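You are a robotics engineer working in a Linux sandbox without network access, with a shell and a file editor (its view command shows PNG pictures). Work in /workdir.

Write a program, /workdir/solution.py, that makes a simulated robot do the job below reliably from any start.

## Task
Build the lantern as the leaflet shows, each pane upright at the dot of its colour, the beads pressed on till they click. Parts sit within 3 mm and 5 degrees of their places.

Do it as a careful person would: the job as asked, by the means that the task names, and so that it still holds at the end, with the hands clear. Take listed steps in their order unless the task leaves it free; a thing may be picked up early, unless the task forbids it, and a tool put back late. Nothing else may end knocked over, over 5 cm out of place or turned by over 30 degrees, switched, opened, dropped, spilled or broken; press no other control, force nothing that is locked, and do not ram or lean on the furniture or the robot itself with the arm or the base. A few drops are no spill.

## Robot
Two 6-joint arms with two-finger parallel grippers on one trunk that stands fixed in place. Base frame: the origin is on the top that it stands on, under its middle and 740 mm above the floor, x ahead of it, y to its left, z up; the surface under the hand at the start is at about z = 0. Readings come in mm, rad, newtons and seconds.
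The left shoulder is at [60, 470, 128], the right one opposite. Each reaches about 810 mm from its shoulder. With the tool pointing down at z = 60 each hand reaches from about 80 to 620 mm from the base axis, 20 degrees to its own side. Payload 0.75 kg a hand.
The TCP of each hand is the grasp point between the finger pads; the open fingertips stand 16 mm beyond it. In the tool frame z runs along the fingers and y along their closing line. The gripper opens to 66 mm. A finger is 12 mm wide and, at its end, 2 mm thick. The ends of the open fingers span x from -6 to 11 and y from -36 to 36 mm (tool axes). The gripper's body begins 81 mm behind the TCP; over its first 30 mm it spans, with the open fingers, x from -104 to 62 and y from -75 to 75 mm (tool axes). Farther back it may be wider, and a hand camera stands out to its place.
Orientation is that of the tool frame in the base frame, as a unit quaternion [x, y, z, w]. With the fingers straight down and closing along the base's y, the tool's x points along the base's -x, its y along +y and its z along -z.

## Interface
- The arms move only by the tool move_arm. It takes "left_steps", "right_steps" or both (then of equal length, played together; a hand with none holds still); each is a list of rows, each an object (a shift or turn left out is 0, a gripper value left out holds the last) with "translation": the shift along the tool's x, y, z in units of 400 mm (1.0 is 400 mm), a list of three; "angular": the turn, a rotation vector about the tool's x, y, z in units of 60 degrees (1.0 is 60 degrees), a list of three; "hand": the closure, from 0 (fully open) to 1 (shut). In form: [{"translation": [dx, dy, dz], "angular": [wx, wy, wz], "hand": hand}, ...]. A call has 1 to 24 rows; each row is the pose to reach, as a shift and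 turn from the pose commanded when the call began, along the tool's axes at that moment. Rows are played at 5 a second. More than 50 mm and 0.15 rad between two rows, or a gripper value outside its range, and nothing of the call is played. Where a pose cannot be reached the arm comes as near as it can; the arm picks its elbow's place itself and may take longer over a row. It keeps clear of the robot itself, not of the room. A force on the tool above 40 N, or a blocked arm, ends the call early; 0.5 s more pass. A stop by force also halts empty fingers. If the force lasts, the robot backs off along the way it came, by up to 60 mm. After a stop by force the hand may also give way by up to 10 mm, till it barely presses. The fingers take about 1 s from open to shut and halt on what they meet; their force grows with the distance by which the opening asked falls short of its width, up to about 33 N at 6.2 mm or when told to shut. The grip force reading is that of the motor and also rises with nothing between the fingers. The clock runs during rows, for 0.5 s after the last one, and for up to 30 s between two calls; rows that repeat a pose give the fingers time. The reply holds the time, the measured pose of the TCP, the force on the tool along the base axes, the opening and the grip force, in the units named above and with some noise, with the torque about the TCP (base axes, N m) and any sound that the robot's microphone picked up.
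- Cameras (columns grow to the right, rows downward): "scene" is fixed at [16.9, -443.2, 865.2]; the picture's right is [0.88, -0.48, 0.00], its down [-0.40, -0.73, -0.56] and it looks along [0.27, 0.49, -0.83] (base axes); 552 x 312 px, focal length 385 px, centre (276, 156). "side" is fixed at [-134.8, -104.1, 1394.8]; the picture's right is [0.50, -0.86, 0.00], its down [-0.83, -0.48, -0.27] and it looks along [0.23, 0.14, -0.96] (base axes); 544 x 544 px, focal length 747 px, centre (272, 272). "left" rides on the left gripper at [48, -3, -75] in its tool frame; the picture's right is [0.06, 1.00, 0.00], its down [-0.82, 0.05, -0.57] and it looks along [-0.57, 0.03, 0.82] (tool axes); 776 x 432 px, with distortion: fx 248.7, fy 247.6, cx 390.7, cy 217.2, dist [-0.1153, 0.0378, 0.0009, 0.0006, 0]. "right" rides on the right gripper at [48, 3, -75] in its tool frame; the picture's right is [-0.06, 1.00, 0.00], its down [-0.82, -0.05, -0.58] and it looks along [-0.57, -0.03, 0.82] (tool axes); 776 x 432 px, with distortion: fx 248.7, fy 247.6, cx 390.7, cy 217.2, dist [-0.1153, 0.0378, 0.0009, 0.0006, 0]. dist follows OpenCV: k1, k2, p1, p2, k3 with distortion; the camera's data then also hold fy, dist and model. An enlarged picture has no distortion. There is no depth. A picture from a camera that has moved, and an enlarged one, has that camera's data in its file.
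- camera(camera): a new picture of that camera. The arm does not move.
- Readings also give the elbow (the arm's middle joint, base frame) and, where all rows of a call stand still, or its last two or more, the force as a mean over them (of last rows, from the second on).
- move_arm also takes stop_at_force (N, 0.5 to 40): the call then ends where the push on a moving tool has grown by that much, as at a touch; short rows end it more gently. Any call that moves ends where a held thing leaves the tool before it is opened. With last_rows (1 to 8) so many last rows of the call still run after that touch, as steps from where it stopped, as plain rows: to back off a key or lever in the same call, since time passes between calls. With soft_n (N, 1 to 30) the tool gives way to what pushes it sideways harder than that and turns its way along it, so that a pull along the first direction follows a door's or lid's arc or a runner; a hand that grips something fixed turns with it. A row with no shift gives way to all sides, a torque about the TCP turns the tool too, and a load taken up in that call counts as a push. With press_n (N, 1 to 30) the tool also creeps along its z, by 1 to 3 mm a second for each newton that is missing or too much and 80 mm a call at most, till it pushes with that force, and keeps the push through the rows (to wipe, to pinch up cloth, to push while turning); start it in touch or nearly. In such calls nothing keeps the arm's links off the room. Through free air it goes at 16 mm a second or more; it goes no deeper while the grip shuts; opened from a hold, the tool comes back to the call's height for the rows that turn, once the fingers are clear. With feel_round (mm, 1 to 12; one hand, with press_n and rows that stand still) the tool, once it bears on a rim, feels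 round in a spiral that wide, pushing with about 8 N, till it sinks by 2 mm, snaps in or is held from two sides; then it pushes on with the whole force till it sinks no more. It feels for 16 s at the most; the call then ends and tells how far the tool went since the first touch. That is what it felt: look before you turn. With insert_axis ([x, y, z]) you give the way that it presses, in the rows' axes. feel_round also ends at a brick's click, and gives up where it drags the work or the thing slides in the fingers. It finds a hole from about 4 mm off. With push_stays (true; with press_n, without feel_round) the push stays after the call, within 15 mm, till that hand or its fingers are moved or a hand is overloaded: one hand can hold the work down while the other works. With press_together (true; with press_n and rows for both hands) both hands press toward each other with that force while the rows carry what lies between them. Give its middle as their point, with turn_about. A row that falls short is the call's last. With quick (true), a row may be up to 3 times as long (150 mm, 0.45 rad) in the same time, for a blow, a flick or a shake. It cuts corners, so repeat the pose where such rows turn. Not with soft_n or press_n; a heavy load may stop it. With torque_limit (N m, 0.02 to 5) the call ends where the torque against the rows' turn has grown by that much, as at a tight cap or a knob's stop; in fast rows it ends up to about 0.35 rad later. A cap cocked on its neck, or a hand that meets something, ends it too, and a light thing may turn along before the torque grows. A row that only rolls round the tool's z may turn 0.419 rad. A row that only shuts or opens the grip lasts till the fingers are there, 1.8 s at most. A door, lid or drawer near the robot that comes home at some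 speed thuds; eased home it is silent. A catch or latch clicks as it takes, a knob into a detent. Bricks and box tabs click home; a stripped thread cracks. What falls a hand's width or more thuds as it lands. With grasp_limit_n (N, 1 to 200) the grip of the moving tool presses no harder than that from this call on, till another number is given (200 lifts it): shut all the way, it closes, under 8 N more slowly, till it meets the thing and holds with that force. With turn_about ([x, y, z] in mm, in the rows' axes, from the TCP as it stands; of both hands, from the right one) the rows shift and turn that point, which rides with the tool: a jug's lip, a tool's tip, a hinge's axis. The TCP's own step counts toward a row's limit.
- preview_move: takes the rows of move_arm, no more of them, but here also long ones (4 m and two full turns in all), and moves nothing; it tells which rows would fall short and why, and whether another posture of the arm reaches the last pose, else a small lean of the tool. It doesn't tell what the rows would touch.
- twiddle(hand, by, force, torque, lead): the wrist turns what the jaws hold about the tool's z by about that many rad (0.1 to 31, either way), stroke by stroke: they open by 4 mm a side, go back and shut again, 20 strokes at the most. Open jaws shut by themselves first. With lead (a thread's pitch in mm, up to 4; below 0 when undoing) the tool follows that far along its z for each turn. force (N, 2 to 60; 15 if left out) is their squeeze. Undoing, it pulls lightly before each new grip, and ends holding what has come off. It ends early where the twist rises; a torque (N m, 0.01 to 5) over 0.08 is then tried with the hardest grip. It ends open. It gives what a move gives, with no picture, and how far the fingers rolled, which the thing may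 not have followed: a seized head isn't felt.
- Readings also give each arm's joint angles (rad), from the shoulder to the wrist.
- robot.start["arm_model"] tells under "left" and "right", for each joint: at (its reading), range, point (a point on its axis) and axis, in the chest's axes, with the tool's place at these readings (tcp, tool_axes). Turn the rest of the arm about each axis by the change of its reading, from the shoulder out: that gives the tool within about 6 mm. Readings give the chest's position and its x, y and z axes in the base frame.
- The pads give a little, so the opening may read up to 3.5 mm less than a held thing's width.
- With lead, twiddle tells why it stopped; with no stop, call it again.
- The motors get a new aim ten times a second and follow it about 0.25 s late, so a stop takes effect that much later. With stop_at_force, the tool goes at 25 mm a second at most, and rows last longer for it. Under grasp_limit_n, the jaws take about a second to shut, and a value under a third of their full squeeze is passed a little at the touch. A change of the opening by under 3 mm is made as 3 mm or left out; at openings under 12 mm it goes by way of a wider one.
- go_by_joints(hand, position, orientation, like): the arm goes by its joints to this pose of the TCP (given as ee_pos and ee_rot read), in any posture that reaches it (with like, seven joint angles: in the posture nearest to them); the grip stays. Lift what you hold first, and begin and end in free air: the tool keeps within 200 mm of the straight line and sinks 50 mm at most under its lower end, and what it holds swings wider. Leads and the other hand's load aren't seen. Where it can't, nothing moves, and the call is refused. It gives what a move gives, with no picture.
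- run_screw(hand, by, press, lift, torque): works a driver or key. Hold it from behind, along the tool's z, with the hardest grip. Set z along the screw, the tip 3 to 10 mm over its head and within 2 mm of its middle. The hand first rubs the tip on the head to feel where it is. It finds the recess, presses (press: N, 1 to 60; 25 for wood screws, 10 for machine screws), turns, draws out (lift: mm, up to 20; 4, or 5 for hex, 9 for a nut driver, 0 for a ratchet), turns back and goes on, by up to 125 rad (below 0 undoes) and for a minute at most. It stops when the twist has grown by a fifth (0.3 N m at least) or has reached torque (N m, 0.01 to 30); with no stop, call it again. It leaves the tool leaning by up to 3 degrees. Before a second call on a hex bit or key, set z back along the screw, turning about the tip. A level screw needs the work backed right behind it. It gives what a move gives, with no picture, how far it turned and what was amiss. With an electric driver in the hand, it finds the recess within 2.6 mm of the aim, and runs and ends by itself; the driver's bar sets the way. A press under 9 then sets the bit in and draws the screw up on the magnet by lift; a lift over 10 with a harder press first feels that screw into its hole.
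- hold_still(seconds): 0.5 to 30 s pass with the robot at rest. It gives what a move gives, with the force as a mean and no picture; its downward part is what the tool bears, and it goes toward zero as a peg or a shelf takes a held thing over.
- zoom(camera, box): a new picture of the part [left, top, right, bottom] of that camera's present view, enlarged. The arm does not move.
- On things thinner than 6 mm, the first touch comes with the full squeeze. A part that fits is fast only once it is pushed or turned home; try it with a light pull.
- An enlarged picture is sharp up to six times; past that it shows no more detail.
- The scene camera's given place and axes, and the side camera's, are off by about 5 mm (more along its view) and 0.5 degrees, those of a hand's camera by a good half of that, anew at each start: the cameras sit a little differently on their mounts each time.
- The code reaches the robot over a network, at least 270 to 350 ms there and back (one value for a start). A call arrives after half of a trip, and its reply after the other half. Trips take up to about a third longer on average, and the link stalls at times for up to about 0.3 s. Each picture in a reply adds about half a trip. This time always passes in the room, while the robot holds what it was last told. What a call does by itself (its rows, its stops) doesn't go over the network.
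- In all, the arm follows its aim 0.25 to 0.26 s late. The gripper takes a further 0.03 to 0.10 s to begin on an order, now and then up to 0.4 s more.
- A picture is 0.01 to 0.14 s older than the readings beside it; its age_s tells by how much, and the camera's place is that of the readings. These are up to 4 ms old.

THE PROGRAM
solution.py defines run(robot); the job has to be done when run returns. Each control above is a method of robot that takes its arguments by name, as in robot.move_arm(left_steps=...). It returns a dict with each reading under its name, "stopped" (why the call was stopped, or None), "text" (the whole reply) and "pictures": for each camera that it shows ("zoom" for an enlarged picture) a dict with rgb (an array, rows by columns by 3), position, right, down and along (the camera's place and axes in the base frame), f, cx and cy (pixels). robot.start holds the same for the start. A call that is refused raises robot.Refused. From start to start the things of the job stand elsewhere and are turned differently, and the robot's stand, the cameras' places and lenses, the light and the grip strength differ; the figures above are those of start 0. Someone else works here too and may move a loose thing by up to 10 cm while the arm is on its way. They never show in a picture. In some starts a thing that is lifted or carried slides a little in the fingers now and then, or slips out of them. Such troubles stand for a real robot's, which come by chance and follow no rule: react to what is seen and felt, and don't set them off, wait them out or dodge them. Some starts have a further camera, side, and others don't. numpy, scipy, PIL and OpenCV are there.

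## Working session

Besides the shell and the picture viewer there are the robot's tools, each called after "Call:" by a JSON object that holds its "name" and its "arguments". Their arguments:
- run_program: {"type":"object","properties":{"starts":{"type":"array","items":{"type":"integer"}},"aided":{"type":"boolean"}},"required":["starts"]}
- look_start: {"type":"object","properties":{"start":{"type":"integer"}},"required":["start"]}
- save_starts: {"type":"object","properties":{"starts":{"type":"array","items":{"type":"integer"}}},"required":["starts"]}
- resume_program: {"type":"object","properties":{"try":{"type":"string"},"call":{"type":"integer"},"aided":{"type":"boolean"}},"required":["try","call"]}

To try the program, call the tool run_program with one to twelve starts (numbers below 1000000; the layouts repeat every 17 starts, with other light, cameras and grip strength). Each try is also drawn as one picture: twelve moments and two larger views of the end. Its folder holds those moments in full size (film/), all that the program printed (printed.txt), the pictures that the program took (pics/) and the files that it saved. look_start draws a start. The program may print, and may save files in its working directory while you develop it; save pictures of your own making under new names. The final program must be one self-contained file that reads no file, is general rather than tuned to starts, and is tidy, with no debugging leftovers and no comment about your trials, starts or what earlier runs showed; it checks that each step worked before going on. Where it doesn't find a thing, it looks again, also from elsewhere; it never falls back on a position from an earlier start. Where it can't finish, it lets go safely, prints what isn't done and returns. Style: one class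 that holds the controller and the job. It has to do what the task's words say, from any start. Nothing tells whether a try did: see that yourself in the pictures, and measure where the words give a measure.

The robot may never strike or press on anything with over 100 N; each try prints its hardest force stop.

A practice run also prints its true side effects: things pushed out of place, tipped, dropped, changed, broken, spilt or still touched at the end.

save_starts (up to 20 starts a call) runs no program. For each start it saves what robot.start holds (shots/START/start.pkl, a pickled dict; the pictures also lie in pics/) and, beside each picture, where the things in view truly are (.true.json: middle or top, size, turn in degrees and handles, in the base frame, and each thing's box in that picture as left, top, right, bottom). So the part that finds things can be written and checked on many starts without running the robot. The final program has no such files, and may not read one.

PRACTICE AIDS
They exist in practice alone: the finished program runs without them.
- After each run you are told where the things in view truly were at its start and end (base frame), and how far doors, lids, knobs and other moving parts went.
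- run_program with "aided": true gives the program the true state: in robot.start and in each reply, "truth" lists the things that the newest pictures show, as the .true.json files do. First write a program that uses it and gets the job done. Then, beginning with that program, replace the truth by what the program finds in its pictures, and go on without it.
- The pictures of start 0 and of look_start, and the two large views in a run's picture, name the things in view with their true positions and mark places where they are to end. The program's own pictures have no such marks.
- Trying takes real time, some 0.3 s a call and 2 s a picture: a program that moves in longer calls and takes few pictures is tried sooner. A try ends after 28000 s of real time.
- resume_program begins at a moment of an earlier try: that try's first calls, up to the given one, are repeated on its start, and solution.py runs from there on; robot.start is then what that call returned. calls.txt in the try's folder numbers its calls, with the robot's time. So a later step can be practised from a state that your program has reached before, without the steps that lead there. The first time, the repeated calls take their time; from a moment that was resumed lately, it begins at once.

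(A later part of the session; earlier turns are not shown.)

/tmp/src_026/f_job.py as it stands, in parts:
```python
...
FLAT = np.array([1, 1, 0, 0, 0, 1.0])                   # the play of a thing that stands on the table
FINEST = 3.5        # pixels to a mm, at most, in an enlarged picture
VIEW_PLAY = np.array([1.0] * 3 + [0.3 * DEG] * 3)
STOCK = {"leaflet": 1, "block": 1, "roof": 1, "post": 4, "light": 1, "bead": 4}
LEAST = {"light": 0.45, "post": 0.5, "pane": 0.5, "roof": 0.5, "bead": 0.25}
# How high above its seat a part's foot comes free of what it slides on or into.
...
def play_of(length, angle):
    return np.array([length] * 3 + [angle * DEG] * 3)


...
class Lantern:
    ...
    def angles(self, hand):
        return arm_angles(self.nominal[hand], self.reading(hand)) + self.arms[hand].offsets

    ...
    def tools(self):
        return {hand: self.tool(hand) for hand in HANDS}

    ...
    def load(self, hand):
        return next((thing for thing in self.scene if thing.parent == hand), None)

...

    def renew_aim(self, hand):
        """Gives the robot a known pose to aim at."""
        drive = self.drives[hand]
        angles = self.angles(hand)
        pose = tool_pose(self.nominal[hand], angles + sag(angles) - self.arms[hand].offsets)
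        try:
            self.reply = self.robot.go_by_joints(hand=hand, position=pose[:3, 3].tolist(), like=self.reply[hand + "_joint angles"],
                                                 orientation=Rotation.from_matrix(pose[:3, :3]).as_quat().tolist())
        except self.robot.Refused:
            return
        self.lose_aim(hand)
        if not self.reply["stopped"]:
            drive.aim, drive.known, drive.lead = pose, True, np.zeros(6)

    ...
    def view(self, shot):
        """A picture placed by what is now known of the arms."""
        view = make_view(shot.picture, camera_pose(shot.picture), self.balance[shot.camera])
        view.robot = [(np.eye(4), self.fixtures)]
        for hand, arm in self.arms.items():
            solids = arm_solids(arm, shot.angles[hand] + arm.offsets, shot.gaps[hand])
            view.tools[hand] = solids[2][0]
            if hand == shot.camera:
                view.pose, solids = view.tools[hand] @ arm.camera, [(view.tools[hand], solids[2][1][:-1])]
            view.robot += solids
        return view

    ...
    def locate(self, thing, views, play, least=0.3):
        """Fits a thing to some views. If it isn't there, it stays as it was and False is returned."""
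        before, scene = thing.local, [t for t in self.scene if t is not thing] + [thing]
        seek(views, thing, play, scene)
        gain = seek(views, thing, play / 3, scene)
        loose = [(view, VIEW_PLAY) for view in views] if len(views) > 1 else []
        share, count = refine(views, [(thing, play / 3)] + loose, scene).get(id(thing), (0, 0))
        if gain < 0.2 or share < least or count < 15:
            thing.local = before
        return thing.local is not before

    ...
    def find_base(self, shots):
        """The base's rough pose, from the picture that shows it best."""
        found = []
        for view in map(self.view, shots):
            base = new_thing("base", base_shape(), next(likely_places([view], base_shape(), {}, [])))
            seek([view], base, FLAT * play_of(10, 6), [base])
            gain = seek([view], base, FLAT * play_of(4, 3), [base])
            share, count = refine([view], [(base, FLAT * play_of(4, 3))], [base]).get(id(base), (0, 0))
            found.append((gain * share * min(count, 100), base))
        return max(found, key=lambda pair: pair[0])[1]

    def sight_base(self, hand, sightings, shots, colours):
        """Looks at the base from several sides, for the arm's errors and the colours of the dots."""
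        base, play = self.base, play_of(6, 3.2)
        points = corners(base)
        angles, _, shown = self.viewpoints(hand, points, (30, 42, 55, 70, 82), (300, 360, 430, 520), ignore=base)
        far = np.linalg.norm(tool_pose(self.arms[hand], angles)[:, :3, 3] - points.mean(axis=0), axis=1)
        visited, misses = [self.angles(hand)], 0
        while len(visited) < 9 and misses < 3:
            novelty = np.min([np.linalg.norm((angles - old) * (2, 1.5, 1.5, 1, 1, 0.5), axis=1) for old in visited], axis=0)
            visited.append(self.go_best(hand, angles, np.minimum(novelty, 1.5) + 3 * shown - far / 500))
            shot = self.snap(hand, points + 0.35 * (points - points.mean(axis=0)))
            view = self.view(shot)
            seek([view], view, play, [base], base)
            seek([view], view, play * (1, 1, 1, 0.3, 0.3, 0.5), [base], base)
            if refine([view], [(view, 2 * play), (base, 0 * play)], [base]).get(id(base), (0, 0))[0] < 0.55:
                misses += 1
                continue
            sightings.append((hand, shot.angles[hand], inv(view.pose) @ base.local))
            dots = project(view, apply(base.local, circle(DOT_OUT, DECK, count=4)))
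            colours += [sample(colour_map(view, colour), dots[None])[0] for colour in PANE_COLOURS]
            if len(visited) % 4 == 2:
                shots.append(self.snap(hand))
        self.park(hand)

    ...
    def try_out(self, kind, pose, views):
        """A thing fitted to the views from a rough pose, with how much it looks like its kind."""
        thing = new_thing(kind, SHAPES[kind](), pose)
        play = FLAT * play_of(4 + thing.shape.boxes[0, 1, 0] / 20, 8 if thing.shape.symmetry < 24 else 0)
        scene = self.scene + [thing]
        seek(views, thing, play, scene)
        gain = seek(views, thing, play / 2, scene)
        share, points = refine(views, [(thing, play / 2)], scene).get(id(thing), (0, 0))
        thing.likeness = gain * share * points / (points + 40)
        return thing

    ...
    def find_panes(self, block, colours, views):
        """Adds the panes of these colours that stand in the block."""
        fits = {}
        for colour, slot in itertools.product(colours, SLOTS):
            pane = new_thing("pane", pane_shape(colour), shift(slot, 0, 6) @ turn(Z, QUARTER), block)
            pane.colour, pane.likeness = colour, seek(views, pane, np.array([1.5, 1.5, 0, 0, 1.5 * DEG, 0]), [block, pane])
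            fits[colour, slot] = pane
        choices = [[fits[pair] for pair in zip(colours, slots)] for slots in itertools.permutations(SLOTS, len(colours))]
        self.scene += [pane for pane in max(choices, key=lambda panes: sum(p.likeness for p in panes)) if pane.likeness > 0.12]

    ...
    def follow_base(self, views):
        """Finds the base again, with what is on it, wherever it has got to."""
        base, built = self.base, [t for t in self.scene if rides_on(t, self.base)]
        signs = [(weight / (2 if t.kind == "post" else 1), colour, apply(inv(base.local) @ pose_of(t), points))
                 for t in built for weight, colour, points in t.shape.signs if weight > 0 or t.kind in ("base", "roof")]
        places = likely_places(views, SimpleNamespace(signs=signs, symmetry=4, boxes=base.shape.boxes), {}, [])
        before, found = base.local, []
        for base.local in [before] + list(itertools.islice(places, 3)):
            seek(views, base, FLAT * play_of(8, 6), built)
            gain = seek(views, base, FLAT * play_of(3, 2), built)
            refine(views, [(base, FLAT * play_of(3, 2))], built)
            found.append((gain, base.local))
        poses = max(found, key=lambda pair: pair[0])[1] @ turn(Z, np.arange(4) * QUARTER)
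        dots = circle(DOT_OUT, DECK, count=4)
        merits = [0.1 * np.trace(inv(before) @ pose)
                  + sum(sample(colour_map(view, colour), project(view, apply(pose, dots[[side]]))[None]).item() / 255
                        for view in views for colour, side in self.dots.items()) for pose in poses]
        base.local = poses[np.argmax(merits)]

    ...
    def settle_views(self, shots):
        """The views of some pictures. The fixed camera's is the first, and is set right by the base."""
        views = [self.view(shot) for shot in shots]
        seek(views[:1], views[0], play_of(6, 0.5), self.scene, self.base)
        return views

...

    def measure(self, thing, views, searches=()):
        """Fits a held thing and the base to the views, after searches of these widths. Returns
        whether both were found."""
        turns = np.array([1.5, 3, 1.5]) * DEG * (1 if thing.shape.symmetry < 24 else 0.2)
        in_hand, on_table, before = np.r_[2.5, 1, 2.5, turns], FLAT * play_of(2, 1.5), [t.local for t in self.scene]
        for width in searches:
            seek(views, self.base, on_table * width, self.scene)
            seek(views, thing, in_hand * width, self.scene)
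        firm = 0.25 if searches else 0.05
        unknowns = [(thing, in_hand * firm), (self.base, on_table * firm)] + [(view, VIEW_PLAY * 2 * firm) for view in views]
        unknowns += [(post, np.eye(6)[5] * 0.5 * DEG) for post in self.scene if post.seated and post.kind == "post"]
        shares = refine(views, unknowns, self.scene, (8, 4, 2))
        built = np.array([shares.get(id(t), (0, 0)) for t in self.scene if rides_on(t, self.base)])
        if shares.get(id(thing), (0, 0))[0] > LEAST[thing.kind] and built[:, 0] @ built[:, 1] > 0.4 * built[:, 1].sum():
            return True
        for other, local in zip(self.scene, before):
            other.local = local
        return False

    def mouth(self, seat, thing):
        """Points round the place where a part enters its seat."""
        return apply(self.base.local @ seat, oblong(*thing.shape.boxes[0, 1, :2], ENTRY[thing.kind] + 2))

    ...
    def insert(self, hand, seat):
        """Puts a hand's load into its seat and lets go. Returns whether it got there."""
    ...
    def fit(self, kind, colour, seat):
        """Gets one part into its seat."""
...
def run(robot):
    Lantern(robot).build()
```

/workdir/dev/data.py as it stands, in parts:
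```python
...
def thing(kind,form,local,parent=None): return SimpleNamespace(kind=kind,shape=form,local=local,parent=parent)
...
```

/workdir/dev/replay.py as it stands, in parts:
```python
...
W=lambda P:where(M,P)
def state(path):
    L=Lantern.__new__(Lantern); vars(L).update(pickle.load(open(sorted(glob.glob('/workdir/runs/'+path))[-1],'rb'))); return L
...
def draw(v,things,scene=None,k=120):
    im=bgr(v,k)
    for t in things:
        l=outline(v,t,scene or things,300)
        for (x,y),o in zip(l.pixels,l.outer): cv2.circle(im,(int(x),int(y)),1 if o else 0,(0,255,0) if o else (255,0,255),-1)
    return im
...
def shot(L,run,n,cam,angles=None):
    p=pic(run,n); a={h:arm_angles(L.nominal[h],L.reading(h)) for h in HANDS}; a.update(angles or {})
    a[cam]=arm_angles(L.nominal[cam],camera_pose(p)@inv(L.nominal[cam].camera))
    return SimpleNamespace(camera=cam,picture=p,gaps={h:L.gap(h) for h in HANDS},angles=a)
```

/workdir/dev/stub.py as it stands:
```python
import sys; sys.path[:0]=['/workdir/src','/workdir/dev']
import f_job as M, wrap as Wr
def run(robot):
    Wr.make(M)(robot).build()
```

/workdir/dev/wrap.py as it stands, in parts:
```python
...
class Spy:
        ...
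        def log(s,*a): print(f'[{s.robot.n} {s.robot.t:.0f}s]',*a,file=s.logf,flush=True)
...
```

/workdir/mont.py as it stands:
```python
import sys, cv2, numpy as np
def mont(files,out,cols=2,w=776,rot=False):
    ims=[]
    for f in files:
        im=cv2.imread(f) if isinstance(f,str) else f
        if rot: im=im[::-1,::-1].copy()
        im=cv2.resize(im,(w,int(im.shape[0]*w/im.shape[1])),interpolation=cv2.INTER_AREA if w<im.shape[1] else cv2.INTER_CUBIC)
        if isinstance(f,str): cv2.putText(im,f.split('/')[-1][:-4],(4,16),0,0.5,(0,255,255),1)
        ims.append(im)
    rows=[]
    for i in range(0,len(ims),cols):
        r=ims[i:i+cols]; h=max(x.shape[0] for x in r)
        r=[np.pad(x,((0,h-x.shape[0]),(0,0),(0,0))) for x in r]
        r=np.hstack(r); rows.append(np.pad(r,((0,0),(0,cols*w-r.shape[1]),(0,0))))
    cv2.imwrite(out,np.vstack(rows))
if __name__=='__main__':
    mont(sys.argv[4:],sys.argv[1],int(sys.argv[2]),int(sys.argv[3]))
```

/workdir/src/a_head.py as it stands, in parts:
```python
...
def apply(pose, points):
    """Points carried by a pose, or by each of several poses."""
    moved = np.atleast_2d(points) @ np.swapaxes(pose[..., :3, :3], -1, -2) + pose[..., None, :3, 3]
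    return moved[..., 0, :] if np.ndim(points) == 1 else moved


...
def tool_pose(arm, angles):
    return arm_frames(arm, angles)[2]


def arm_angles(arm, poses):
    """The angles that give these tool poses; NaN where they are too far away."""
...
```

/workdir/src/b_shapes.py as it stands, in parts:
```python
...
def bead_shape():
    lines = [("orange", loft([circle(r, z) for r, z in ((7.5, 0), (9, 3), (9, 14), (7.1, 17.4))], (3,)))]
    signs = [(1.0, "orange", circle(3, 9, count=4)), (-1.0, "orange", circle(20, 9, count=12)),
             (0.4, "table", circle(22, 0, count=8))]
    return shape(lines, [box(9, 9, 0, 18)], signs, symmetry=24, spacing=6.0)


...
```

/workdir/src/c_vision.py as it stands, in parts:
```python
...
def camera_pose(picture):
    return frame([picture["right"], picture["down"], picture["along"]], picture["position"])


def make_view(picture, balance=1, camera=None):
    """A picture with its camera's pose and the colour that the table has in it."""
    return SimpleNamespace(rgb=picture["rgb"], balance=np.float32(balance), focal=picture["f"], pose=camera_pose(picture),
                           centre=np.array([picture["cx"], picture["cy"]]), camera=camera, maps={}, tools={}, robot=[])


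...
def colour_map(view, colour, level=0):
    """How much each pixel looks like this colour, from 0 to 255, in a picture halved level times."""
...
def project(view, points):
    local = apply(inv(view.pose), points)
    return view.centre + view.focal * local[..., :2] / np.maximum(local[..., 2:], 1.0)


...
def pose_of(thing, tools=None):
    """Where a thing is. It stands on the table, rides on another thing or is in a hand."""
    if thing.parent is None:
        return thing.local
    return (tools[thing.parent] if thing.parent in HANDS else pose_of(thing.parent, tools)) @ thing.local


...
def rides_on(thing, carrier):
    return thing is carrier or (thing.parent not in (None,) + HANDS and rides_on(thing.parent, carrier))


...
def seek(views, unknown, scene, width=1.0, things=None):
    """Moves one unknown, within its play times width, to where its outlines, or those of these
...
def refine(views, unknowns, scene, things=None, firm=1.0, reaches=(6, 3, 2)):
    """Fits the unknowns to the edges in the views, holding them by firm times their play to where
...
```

```bash
cd /workdir && cp dev/stub.py solution.py && python3 - <<'EOF'
import re
p='src/f_job.py'; s=open(p).read()
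def rep(a,b,n=1):
    global s
    assert s.count(a)==n,(a,s.count(a)); s=s.replace(a,b)
rep("view = make_view(shot.picture, camera_pose(shot.picture), self.balance[shot.camera])","view = make_view(shot.picture, self.balance[shot.camera], shot.camera)")
rep('''        seek(views, thing, play, scene)
        gain = seek(views, thing, play / 3, scene)
        loose = [(view, VIEW_PLAY) for view in views] if len(views) > 1 else []
        share, count = refine(views, [(thing, play / 3)] + loose, scene).get(id(thing), (0, 0))
''','''        gain, shares = fit(views, loose(thing, play), scene, (1, 0.33))
        if len(views) > 1:
            shares = refine(views, [loose(thing, play / 3)] + [loose(view, VIEW_PLAY) for view in views], scene)
        share, count = shares[id(thing)]
''')
rep('''            seek([view], base, FLAT * play_of(10, 6), [base])
            gain = seek([view], base, FLAT * play_of(4, 3), [base])
            share, count = refine([view], [(base, FLAT * play_of(4, 3))], [base]).get(id(base), (0, 0))
''','''            gain, shares = fit([view], loose(base, FLAT * play_of(10, 7)), [base], (1, 0.4))
            share, count = shares[id(base)]
''')
rep('''            seek([view], view, play, [base], base)
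            seek([view], view, play * (1, 1, 1, 0.3, 0.3, 0.5), [base], base)
            if refine([view], [(view, 2 * play), (base, 0 * play)], [base]).get(id(base), (0, 0))[0] < 0.55:
''','''            for scale in (1, np.array([1, 1, 1, 0.3, 0.3, 0.5])):
                seek([view], loose(view, play * scale), [base], things=[base])
            if refine([view], [loose(view, 2 * play)], [base], [base])[id(base)][0] < 0.55:
''')
rep('''        scene = self.scene + [thing]
        seek(views, thing, play, scene)
        gain = seek(views, thing, play / 2, scene)
        share, points = refine(views, [(thing, play / 2)], scene).get(id(thing), (0, 0))
''','''        gain, shares = fit(views, loose(thing, play), self.scene + [thing], (1, 0.5))
        share, points = shares[id(thing)]
''')
rep("seek(views, pane, np.array([1.5, 1.5, 0, 0, 1.5 * DEG, 0]), [block, pane])","seek(views, loose(pane, PANE_PLAY), [block, pane])")
rep('''            seek(views, base, FLAT * play_of(8, 6), built)
            gain = seek(views, base, FLAT * play_of(3, 2), built)
            refine(views, [(base, FLAT * play_of(3, 2))], built)
            found.append((gain, base.local))
''','''            found.append((fit(views, loose(base, FLAT * play_of(8, 6)), built, (1, 0.35))[0], base.local))
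''')
rep("seek(views[:1], views[0], play_of(6, 0.5), self.scene, self.base)","seek(views[:1], loose(views[0], play_of(6, 0.5)), self.scene, things=[self.base])")
rep("VIEW_PLAY = np.array([1.0] * 3 + [0.3 * DEG] * 3)\n","VIEW_PLAY = np.array([1.0] * 3 + [0.3 * DEG] * 3)\nPANE_PLAY = np.array([1.5, 1.5, 0, 0, 1.5 * DEG, 0])    # in its slot of the block\n")
a=s.index("    def measure(self"); b=s.index("    def mouth(self")
s=s[:a]+'''    def measure(self, thing, views, widths):
        """Fits a part, the hand that holds it and the base to some views, after searches of these
        widths. Returns whether the part and the base were found."""
        hand, scene, before = thing.parent, self.scene, [t.local for t in self.scene]
        own = [view for view in views if view.camera == hand]
        part = loose(thing, np.r_[2.5, 1, 2.5, np.array([1, 3, 1]) * DEG] if own else play_of(2, 1.5))
        base = loose(self.base, FLAT * play_of(2, 1.5))
        eyes = [loose(view, VIEW_PLAY) for view in views if view.camera != hand]
        wrists = [loose(hand, play_of(1, 0.5))] if own else []
        read = [view.tools[hand] for view in own]
        for width in widths:
            seek(views, base, scene, width)
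            for eye in eyes:
                seek([eye.subject], eye, scene, width, [self.base])
            for wrist in wrists:
                seek(own, part, scene, width)
                seek(views, wrist, scene, width, [self.base, thing])
            seek(views, part, scene, width)
        posts = [loose(post, np.eye(6)[5] * 2 * DEG) for post in scene if post.seated and post.kind == "post"]
        shares = refine(views, [part, base] + eyes + wrists + posts, scene, firm=0.25, reaches=(6, 3, 2))
        built = np.array([shares[id(t)] for t in scene if rides_on(t, self.base)])
        if shares[id(thing)][0] < LEAST[thing.kind] or built[:, 0] @ built[:, 1] <= 0.4 * built[:, 1].sum():
            for other, local in zip(scene, before):
                other.local = local
            return False
        for view, tool in zip(own, read):
            self.correct(hand, np.subtract(*arm_angles(self.arms[hand], np.array([view.tools[hand], tool]))))
        return True

'''+s[b:]
rep('''    def renew_aim(self, hand):''','''    def correct(self, hand, by):
        """Takes an arm's angles to be by so much larger than they were thought to be."""
        self.arms[hand].offsets = self.arms[hand].offsets + by
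        self.drives[hand].goal = self.drives[hand].goal + by

    def renew_aim(self, hand):''')
open(p,'w').write(s)
EOF
cat > /tmp/t1.py <<'EOF'
import sys; sys.path.insert(0,'/workdir/dev')
from replay import *
import re,copy
def spy(name):
    f=getattr(M,name)
    def g(*a,**k): r=f(*a,**k); setattr(M,'last_'+name,r); return r
    setattr(M,name,g)
spy('refine')
def upgrade(L):
    for a in L.arms.values(): a.usual=a.offsets
    for t in L.scene:
        if t.kind=='bead': t.shape=bead_shape()
def episodes(run):
    out=[];cur=None
    for l in open(f'/workdir/runs/{run}/log.txt'):
        m=re.match(r'\[(\d+) ',l)
        if not m: continue
        n=int(m[1])
        if 'CHECKPOINT lined' in l: cur=[n,[]]; out.append(cur); sunk=None
        elif cur and '] measure' in l: cur[1].append((n,sunk)); sunk=None
        elif cur and ' sink ' in l: sunk=l.split('sink')[1].strip()
        elif '] insert' in l or 'RAISE' in l: cur=None
    return out
def go(run,kinds,widths=(0.5,),show=None):
    for n,ms in episodes(run):
        L=state(f'{run}/ck_{n:04d}_lined*'); upgrade(L); hand,seat=L.lined; thing=L.load(hand)
        if thing.kind not in kinds: continue
        for c,sunk in ms:
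            own=shot(L,run,c,hand); w=shot(L,run,c-1,OTHER[hand],{hand:own.angles[hand]}); own.angles[OTHER[hand]]=w.angles[OTHER[hand]]
            views=[L.view(w),L.view(own)]; t0=time.time()
            off=lambda:inv(L.base.local@seat)@tool_pose(L.arms[hand],own.angles[hand]+L.arms[hand].offsets)@thing.local
            o0=off(); b0=L.base.local.copy(); l0=thing.local.copy()
            ok=L.measure(thing,views,widths); sh=M.last_refine
            built=np.array([sh[id(t)] for t in L.scene if rides_on(t,L.base)])
            print(run[4:],c,thing.kind,'IN ' if sunk else '   ',ok,o0[:3,3].round(1),'->',W(off()),f'{sh[id(thing)][0]:.2f} {built[:,0]@built[:,1]/built[:,1].sum():.2f} base {np.linalg.norm((L.base.local-b0)[:3,3]):.1f} part {np.linalg.norm((thing.local-l0)[:3,3]):.1f} {time.time()-t0:.1f}s',flush=True)
            if show and c in show:
                for i,v in enumerate(views): cv2.imwrite(f'/tmp/s_{c}_{i}.jpg',draw(v,[t for t in L.scene if rides_on(t,L.base) or t is thing],L.scene))
if __name__=='__main__':
    go(sys.argv[1],sys.argv[2].split(','),eval(sys.argv[3]) if len(sys.argv)>3 else (0.5,),eval(sys.argv[4]) if len(sys.argv)>4 else None)
EOF
python3 /tmp/t1.py 026_start1 light,post,pane,roof,bead
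```

```text
start1 85 light     True [-0.5  0.4 15.5] -> (-0.2 0.4 16.4|-0.4 0.0 0.3) 0.67 0.88 base 0.6 part 0.7 0.2s
start1 92 light IN  True [-0.2  0.6  3.8] -> (-0.3 0.3 3.4|0.1 0.1 -0.0) 0.80 0.86 base 0.2 part 0.5 0.2s
start1 120 post     True [  0.2  -2.7 112.9] -> (0.2 -1.4 113.4|-0.3 -0.3 0.2) 0.82 0.77 base 0.3 part 1.3 0.3s
start1 126 post IN  True [ 1.1 -0.8 95.5] -> (1.1 -0.7 95.7|-0.2 0.4 0.1) 0.84 0.78 base 0.2 part 0.1 0.3s
start1 161 post     True [  1.1   1.1 116.4] -> (1.9 0.7 116.9|-0.2 -0.3 -0.1) 0.74 0.80 base 1.0 part 0.6 0.3s
start1 166 post IN  True [  0.3  -0.4 100.7] -> (0.1 -0.6 100.8|-0.3 -0.4 -0.2) 0.79 0.81 base 0.4 part 0.1 0.3s
start1 208 post     True [ -1.    1.  113.1] -> (-1.0 0.0 113.0|0.2 0.3 -0.2) 0.88 0.77 base 0.4 part 1.6 0.4s
start1 217 post IN  True [-1.5 -0.5 93.7] -> (-1.4 -0.8 94.2|0.1 -0.3 -0.3) 0.84 0.79 base 0.2 part 0.4 0.4s
start1 251 post     True [  3.4  -0.4 108.7] -> (2.4 1.0 108.0|-0.1 -0.1 -0.3) 0.89 0.77 base 1.0 part 1.7 0.3s
start1 261 post IN  True [-0.2 -0.7 97.4] -> (-0.4 -0.5 97.4|0.5 0.3 -0.1) 0.92 0.80 base 0.2 part 0.5 0.3s
start1 302 pane     True [-0.7  1.4 99.7] -> (0.4 0.8 101.4|-0.1 -0.5 0.1) 0.90 0.76 base 0.3 part 1.2 0.4s
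start1 312 pane IN  True [ 0.1  0.7 82.7] -> (0.2 0.7 81.8|-0.3 0.0 0.4) 0.88 0.75 base 0.3 part 1.3 0.4s
start1 346 pane     True [ 1.  -1.1 99.2] -> (1.1 -1.7 99.3|-0.2 -0.1 0.2) 0.93 0.78 base 0.4 part 0.5 0.5s
start1 356 pane IN  True [-0.9  0.1 80.3] -> (-1.0 0.1 80.2|-0.2 0.0 -0.0) 0.94 0.76 base 0.1 part 0.3 0.5s
start1 391 pane     True [ 1.1 -0.9 96.9] -> (0.2 -0.9 97.8|0.1 -0.5 0.2) 0.88 0.74 base 0.5 part 1.0 0.5s
start1 397 pane IN  True [ 0.6  0.3 82. ] -> (0.4 1.0 81.9|0.6 -0.3 -0.0) 0.92 0.78 base 0.4 part 0.6 0.5s
start1 432 pane     True [-0.9  0.3 99.7] -> (-0.2 -0.4 100.4|-0.2 0.1 0.8) 0.86 0.70 base 0.3 part 0.6 0.6s
start1 442 pane IN  True [-0.4 -0.6 83.1] -> (-0.2 -0.5 82.9|-0.2 0.1 0.9) 0.85 0.71 base 0.2 part 0.2 0.6s
start1 478 roof     True [-2.6 -0.1 24.1] -> (-2.9 -0.7 24.2|0.3 0.1 -0.6) 0.90 0.82 base 0.2 part 0.9 0.5s
start1 487 roof IN  True [-0.3  0.4  4.5] -> (-0.4 0.2 4.0|0.0 -0.2 -0.2) 0.90 0.75 base 0.1 part 0.1 0.5s
start1 543 bead     True [ 4.2 -0.7 16.1] -> (4.7 -0.8 15.5|-0.1 -0.1 0.2) 0.37 0.73 base 0.9 part 0.9 0.5s
start1 553 bead IN  True [1.3 0.6 1.1] -> (1.1 0.3 0.8|-0.2 0.3 -0.2) 0.36 0.76 base 0.1 part 0.3 0.4s
start1 582 bead     False [-1.2 -1.5 19. ] -> (-1.2 -1.5 19.0|0.3 -0.2 0.2) 0.24 0.72 base 0.0 part 0.0 0.5s
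start1 596 bead     True [ 0.4 -1.9 16.7] -> (-0.5 -1.2 18.5|0.6 0.4 -0.0) 0.44 0.68 base 0.2 part 1.4 0.5s
start1 606 bead IN  True [-0.9 -0.3  3.2] -> (-0.8 -0.2 2.9|0.8 0.4 -0.0) 0.31 0.69 base 0.2 part 0.4 0.5s
start1 638 bead     True [-1.9 -1.7 20.1] -> (-1.2 -1.2 21.2|-0.4 -0.2 -0.5) 0.35 0.51 base 0.9 part 1.4 0.5s
start1 646 bead IN  True [-1.1  0.6 17.4] -> (-0.7 0.3 17.5|-0.3 -0.1 -0.3) 0.34 0.55 base 0.4 part 0.3 0.6s
start1 657 bead IN  True [ 0.8 -0.8 20.6] -> (0.8 -1.0 20.7|-0.3 0.1 -0.3) 0.34 0.55 base 0.2 part 0.2 0.6s
start1 666 bead IN  False [0.4 1.1 1.8] -> (0.4 1.1 1.8|-0.1 -0.2 -0.0) 0.15 0.63 base 0.0 part 0.0 0.6s
start1 697 bead     True [-1.   2.4 14.6] -> (-1.5 2.4 14.5|0.1 0.9 0.1) 0.52 0.69 base 0.1 part 1.0 0.7s
start1 708 bead IN  True [-1.8  0.7  4.5] -> (0.1 -0.1 4.4|-0.0 0.0 -1.0) 0.58 0.70 base 0.7 part 0.3 0.6s
```

```bash
cd /workdir && python3 /tmp/t1.py 026_start0 light | head -14; python3 /tmp/t1.py 026_start2 bead; python3 /tmp/t1.py 026_start1 bead "(0.5,)" "[543,553,582,666]" >/dev/null; python3 mont.py m1.png 2 700 /tmp/s_543_0.jpg /tmp/s_543_1.jpg /tmp/s_582_0.jpg /tmp/s_582_1.jpg /tmp/s_666_0.jpg /tmp/s_666_1.jpg
```

```text
start0 89 light     True [-1.5 -0.5 16.4] -> (-2.5 0.8 16.5|0.6 0.6 0.4) 0.83 0.88 base 0.7 part 0.8 0.3s
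start0 101 light IN  True [-1.6  0.1 10.6] -> (-1.6 0.2 10.6|0.6 1.3 -0.0) 0.85 0.90 base 0.3 part 0.3 0.3s
start0 110 light IN  True [-2.5  0.3 10.4] -> (-2.4 0.2 10.4|0.8 1.6 0.5) 0.86 0.83 base 0.4 part 0.1 0.3s
start0 117 light IN  True [-2.5  0.4 11.3] -> (-2.6 0.5 11.4|1.5 2.2 0.4) 0.87 0.86 base 0.3 part 0.1 0.3s
start0 127 light IN  True [-0.6 -1.7  8.7] -> (-0.6 -1.4 8.6|1.2 2.4 0.4) 0.82 0.90 base 0.0 part 0.2 0.3s
start0 146 light     True [-2.2 -1.3 14. ] -> (-3.1 -1.3 12.8|1.1 1.7 0.1) 0.83 0.86 base 1.5 part 3.0 0.3s
start0 173 light     True [-3.  -0.7 16.6] -> (-3.8 0.7 16.4|0.2 0.1 0.7) 0.83 0.79 base 0.9 part 1.2 0.3s
start0 183 light IN  True [-1.  -0.1  9.8] -> (-0.8 0.1 9.5|0.2 0.8 0.1) 0.85 0.84 base 0.3 part 0.4 0.3s
start0 192 light IN  True [-0.   0.6 10.2] -> (-0.2 0.7 10.4|0.6 1.1 0.4) 0.85 0.85 base 0.2 part 0.1 0.3s
start0 202 light IN  True [-3.4  0.9 10.5] -> (-3.1 0.7 10.5|0.7 1.5 0.5) 0.87 0.82 base 0.3 part 0.1 0.3s
start0 211 light IN  True [-2.9 -0.2  9.9] -> (-3.0 -0.2 9.9|0.8 1.7 0.5) 0.84 0.75 base 0.2 part 0.0 0.3s
start0 227 light     True [-1.9 -2.4 12.6] -> (-3.6 -1.2 12.5|1.4 2.7 0.2) 0.83 0.88 base 1.1 part 0.9 0.3s
start0 234 light IN  True [-1.8 -1.4  9.8] -> (-1.7 -1.3 9.7|1.6 3.0 0.2) 0.85 0.88 base 0.2 part 0.4 0.3s
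start0 241 light IN  True [-1.4 -2.4 10.2] -> (-1.2 -2.5 10.3|1.7 3.3 0.2) 0.83 0.87 base 0.4 part 0.1 0.3s
start2 617 bead     True [-2.1 -1.6 16.6] -> (-1.5 -2.2 17.8|-0.3 0.0 0.1) 0.38 0.73 base 0.3 part 1.2 0.6s
start2 625 bead IN  True [-0.9 -1.7  2.2] -> (-0.5 -0.6 1.9|-0.3 -0.2 0.2) 0.40 0.76 base 0.2 part 1.0 0.6s
start2 655 bead     True [-2.8 -1.7 17.1] -> (-2.8 -2.4 18.0|-0.4 0.2 -0.1) 0.26 0.78 base 0.1 part 1.5 0.7s
start2 669 bead     False [-0.4 -2.  16.9] -> (-0.4 -2.0 16.9|-0.0 0.2 -0.0) 0.23 0.75 base 0.0 part 0.0 0.6s
start2 675 bead IN  False [-0.9 -1.8  1.5] -> (-0.9 -1.8 1.5|-0.4 -0.1 -0.2) 0.19 0.77 base 0.0 part 0.0 0.5s
start2 703 bead     False [ 0.2  1.6 16. ] -> (0.2 1.6 16.0|0.1 -0.2 0.0) 0.21 0.66 base 0.0 part 0.0 0.7s
start2 713 bead IN  True [ 1.9  1.7 16.3] -> (1.7 1.9 17.5|-0.0 -0.8 -0.0) 0.29 0.70 base 0.2 part 1.6 0.7s
start2 724 bead     True [-1.5  0.9 16.6] -> (-1.5 0.0 17.2|-0.0 -0.2 0.2) 0.62 0.73 base 0.6 part 0.7 0.7s
start2 733 bead IN  True [ 1.2  0.9 16.4] -> (0.7 1.2 16.5|0.0 -0.5 0.1) 0.46 0.75 base 0.1 part 0.8 0.7s
start2 742 bead IN  True [-0.6  1.5 15. ] -> (-0.8 1.6 15.7|-0.1 -0.7 -0.0) 0.44 0.74 base 0.1 part 0.6 0.7s
start2 752 bead IN  True [ 0.9  0.6 17.9] -> (1.1 0.7 17.9|0.2 -0.4 0.0) 0.40 0.75 base 0.2 part 0.2 0.7s
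start2 760 bead IN  True [ 1.7  1.5 16.7] -> (1.8 2.1 17.0|0.1 -0.8 -0.2) 0.43 0.76 base 0.1 part 0.5 0.7s
start2 793 bead     True [ 1.6  2.5 16.1] -> (0.9 2.8 16.8|0.6 0.1 0.0) 0.52 0.73 base 0.5 part 1.2 0.7s
start2 802 bead IN  True [ 0.8  1.6 15.5] -> (-0.2 2.8 16.4|0.0 -0.0 0.5) 0.36 0.73 base 0.4 part 1.1 0.7s
start2 811 bead     False [ 2.4  2.2 17.1] -> (2.4 2.2 17.1|0.1 -0.2 -0.2) 0.22 0.74 base 0.0 part 0.0 0.7s
start2 820 bead IN  True [2.1 0.5 4.7] -> (-0.5 3.6 4.9|0.5 -0.1 1.1) 0.32 0.78 base 0.6 part 2.4 0.7s
start2 845 bead     True [-0.   1.7 17.5] -> (-0.4 1.5 17.9|1.0 0.2 0.1) 0.52 0.66 base 0.8 part 1.0 0.7s
start2 854 bead IN  True [-0.5  0.8  6.1] -> (-1.0 1.5 6.4|0.5 0.5 0.3) 0.52 0.65 base 0.6 part 0.4 0.7s
start2 863 bead     True [-0.8 -0.7 17.5] -> (-0.7 -0.8 18.0|0.1 0.4 -0.1) 0.54 0.66 base 0.4 part 0.6 0.8s
start2 872 bead IN  True [-0.5  0.6  5.1] -> (-0.9 1.6 5.0|0.1 0.2 0.3) 0.50 0.66 base 0.4 part 0.3 0.8s
start2 917 bead     True [-2.4  2.3 14. ] -> (-1.8 1.7 15.0|0.6 0.2 0.4) 0.70 0.67 base 0.3 part 0.7 0.7s
start2 923 bead IN  False [-0.6  4.2  2.4] -> (-0.6 4.2 2.4|0.8 0.3 -0.2) 0.00 0.70 base 0.0 part 0.0 0.7s
start2 972 bead     True [-1.6 -0.6 19. ] -> (-1.1 -0.9 20.4|-0.1 0.2 0.2) 0.52 0.66 base 0.3 part 1.8 0.6s
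start2 979 bead IN  True [-1.5 -0.1 16.8] -> (-1.4 0.5 16.8|0.0 0.0 -0.3) 0.50 0.62 base 0.2 part 0.6 0.6s
start2 985 bead IN  True [-0.7  0.3 16.3] -> (-0.7 0.4 16.4|-0.1 0.2 -0.3) 0.47 0.65 base 0.1 part 0.3 0.6s
start2 992 bead IN  True [-1.6  0.9 16.1] -> (-1.2 1.0 16.2|-0.1 0.1 0.1) 0.47 0.65 base 0.2 part 0.4 0.6s
start2 1003 bead IN  True [-1.9 -0.8 17.1] -> (-1.7 -0.6 17.1|-0.2 0.1 -0.2) 0.38 0.68 base 0.0 part 0.2 0.6s
start2 1026 bead     True [-1.9 -0.7 18.4] -> (-2.3 0.3 17.2|0.2 0.2 -0.2) 0.35 0.62 base 0.5 part 1.5 0.7s
start2 1034 bead IN  True [-3.2  1.1 13.4] -> (-3.2 1.4 12.4|0.6 0.4 -0.2) 0.44 0.63 base 0.2 part 1.0 0.7s
start2 1042 bead IN  True [-0.3  1.9 12.8] -> (-0.8 2.6 12.6|1.0 0.2 -0.2) 0.49 0.64 base 0.2 part 0.9 0.7s
start2 1051 bead IN  True [-2.8  4.2 12.4] -> (-3.1 4.6 12.6|1.2 0.5 -0.1) 0.42 0.64 base 0.1 part 0.6 0.7s
start2 1062 bead IN  True [-4.9  0.8 12.9] -> (-5.2 1.0 12.3|1.4 0.8 -0.1) 0.40 0.64 base 0.0 part 0.6 0.7s
start2 1070 bead IN  True [-2.3  0.4  1. ] -> (-2.3 0.5 1.7|1.0 0.3 -0.2) 0.40 0.63 base 0.1 part 0.7 0.7sTraceback (most recent call last):
  File "/tmp/t1.py", line 39, in <module>
    go(sys.argv[1],sys.argv[2].split(','),eval(sys.argv[3]) if len(sys.argv)>3 else (0.5,),eval(sys.argv[4]) if len(sys.argv)>4 else None)
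    ~~^^^^^^^^^^^^^^^^^^^^^^^^^^^^^^^^^^^^^^^^^^^^^^^^^^^^^^^^^^^^^^^^^^^^^^^^^^^^^^^^^^^^^^^^^^^^^^^^^^^^^^^^^^^^^^^^^^^^^^^^^^^^^^^^^^^^
  File "/tmp/t1.py", line 35, in go
    print(run[4:],c,thing.kind,'IN ' if sunk else '   ',ok,o0[:3,3].round(1),'->',W(off()),f'{sh[id(thing)][0]:.2f} {built[:,0]@built[:,1]/built[:,1].sum():.2f} base {np.linalg.norm((L.base.local-b0)[:3,3]):.1f} part {np.linalg.norm((thing.local-l0)[:3,3]):.1f} {time.time()-t0:.1f}s',flush=True)
    ~~~~~^^^^^^^^^^^^^^^^^^^^^^^^^^^^^^^^^^^^^^^^^^^^^^^^^^^^^^^^^^^^^^^^^^^^^^^^^^^^^^^^^^^^^^^^^^^^^^^^^^^^^^^^^^^^^^^^^^^^^^^^^^^^^^^^^^^^^^^^^^^^^^^^^^^^^^^^^^^^^^^^^^^^^^^^^^^^^^^^^^^^^^^^^^^^^^^^^^^^^^^^^^^^^^^^^^^^^^^^^^^^^^^^^^^^^^^^^^^^^^^^^^^^^^^^^^^^^^^^^^^^^^^^^^^^^^^^^^^^^^^^^^^^^^^
BrokenPipeError: [Errno 32] Broken pipe
Exception ignored on flushing sys.stdout:
BrokenPipeError: [Errno 32] Broken pipe
```

```bash
cd /workdir && ls -la m1.png /tmp/s_*.jpg
```

```text
-rw-r--r-- 1 agent agent   90951 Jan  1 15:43 /tmp/s_543_0.jpg
-rw-r--r-- 1 agent agent   65040 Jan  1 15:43 /tmp/s_543_1.jpg
-rw-r--r-- 1 agent agent   89402 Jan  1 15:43 /tmp/s_553_0.jpg
-rw-r--r-- 1 agent agent   64245 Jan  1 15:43 /tmp/s_553_1.jpg
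-rw-r--r-- 1 agent agent   83871 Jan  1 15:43 /tmp/s_582_0.jpg
-rw-r--r-- 1 agent agent   87120 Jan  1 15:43 /tmp/s_582_1.jpg
-rw-r--r-- 1 agent agent   77441 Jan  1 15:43 /tmp/s_666_0.jpg
-rw-r--r-- 1 agent agent   90278 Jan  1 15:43 /tmp/s_666_1.jpg
-rw-r--r-- 1 agent agent 1873627 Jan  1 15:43 m1.png
```

View /workdir/m1.png

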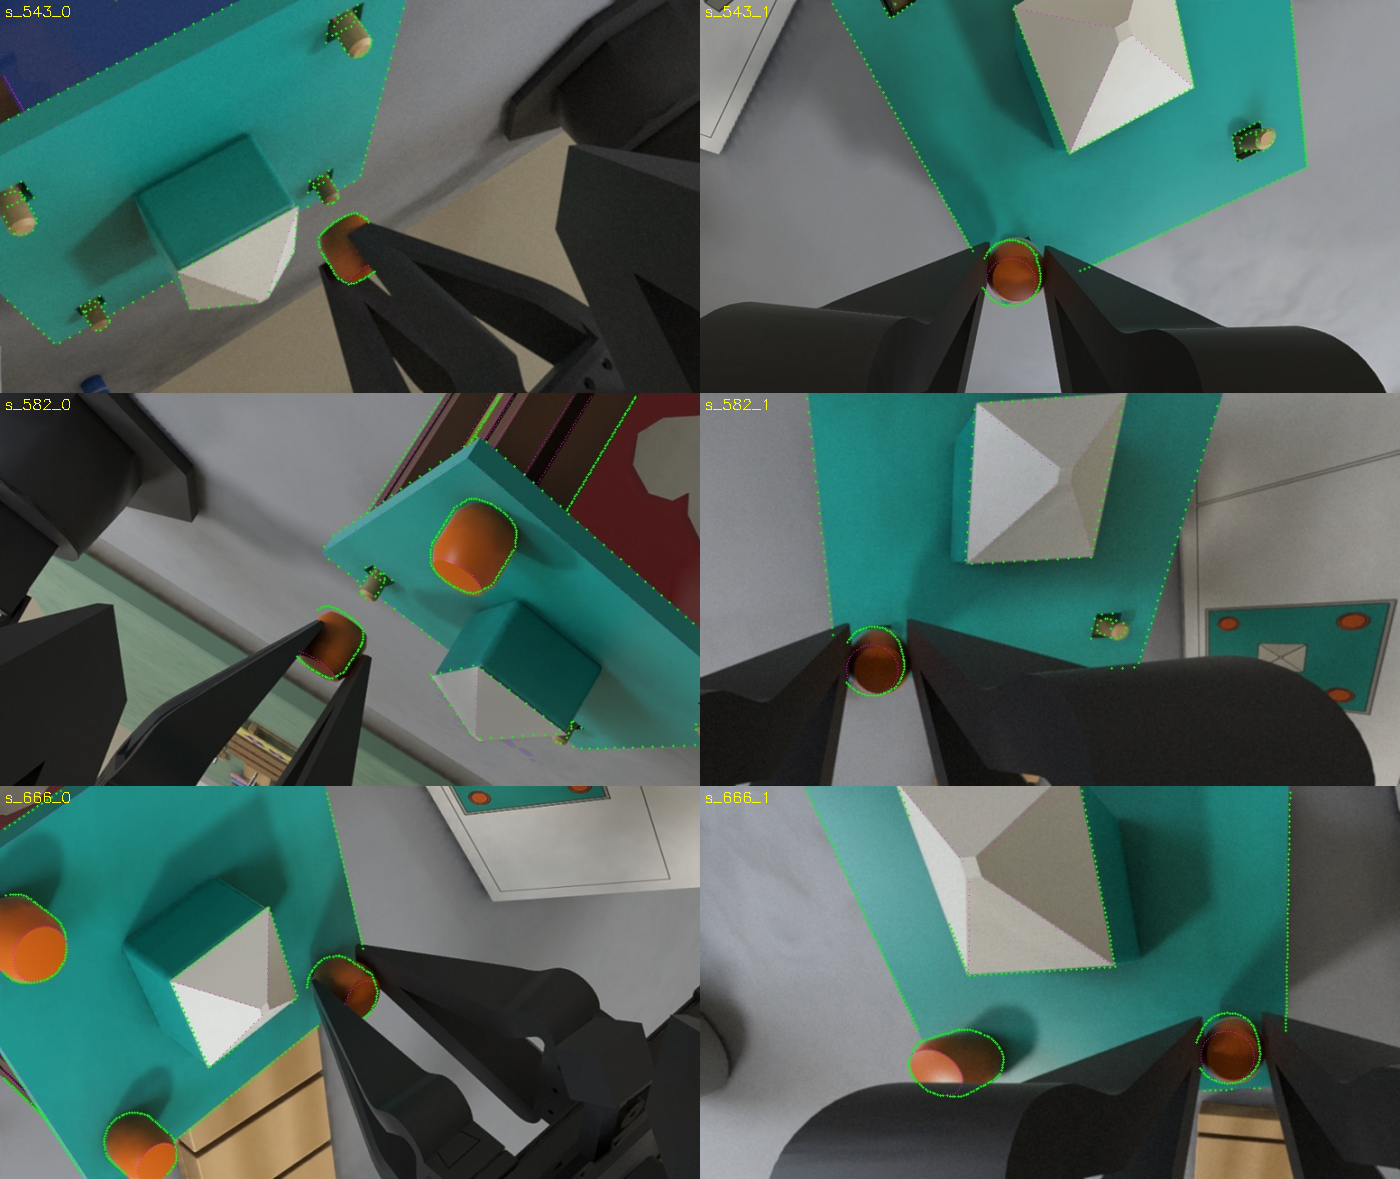

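```bash
cd /workdir && cat > /tmp/t2.py <<'EOF'
import sys; sys.path.insert(0,'/tmp')
from t1 import *
COLOURS['o2']=(19,11,0.45,9,0.12,99)
tiles=[]
for run,cs in (('026_start1',[543,582,666]),('026_start2',[669,703,811,854,1042]),('026_start5',None),('026_start16',None)):
  k=0
  for n,ms in episodes(run):
    L=state(f'{run}/ck_{n:04d}_lined*'); upgrade(L); hand,seat=L.lined; thing=L.load(hand)
    if thing.kind!='bead': continue
    for c,sunk in ms:
        if cs is None:
            if sunk or k>=2: continue
            k+=1
        elif c not in cs: continue
        own=shot(L,run,c,hand); w=shot(L,run,c-1,OTHER[hand],{hand:own.angles[hand]}); own.angles[OTHER[hand]]=w.angles[OTHER[hand]]
        row=[]
        for v in (L.view(w),L.view(own)):
            x,y=project(v,apply(pose_of(thing,v.tools),(0,0,9))).astype(int); r=55
            cr=lambda im:cv2.resize(cv2.getRectSubPix(im,(2*r,2*r),(int(x),int(y))),(140,140),interpolation=cv2.INTER_CUBIC)
            g=np.clip((v.rgb/v.balance)**.5*190,0,255).astype(np.uint8)[...,::-1].copy()
            row+=[cr(g),cr(cv2.cvtColor(colour_map(v,'orange'),8)),cr(cv2.cvtColor(colour_map(v,'o2'),8))]
        tiles.append(np.hstack(row))
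tiles+= [tiles[0]*0]*(len(tiles)%2)
cv2.imwrite('m1.png',np.hstack([np.vstack(tiles[:len(tiles)//2]),np.vstack(tiles[len(tiles)//2:])]))
EOF
python3 /tmp/t2.py
```

```text
(no output)
```

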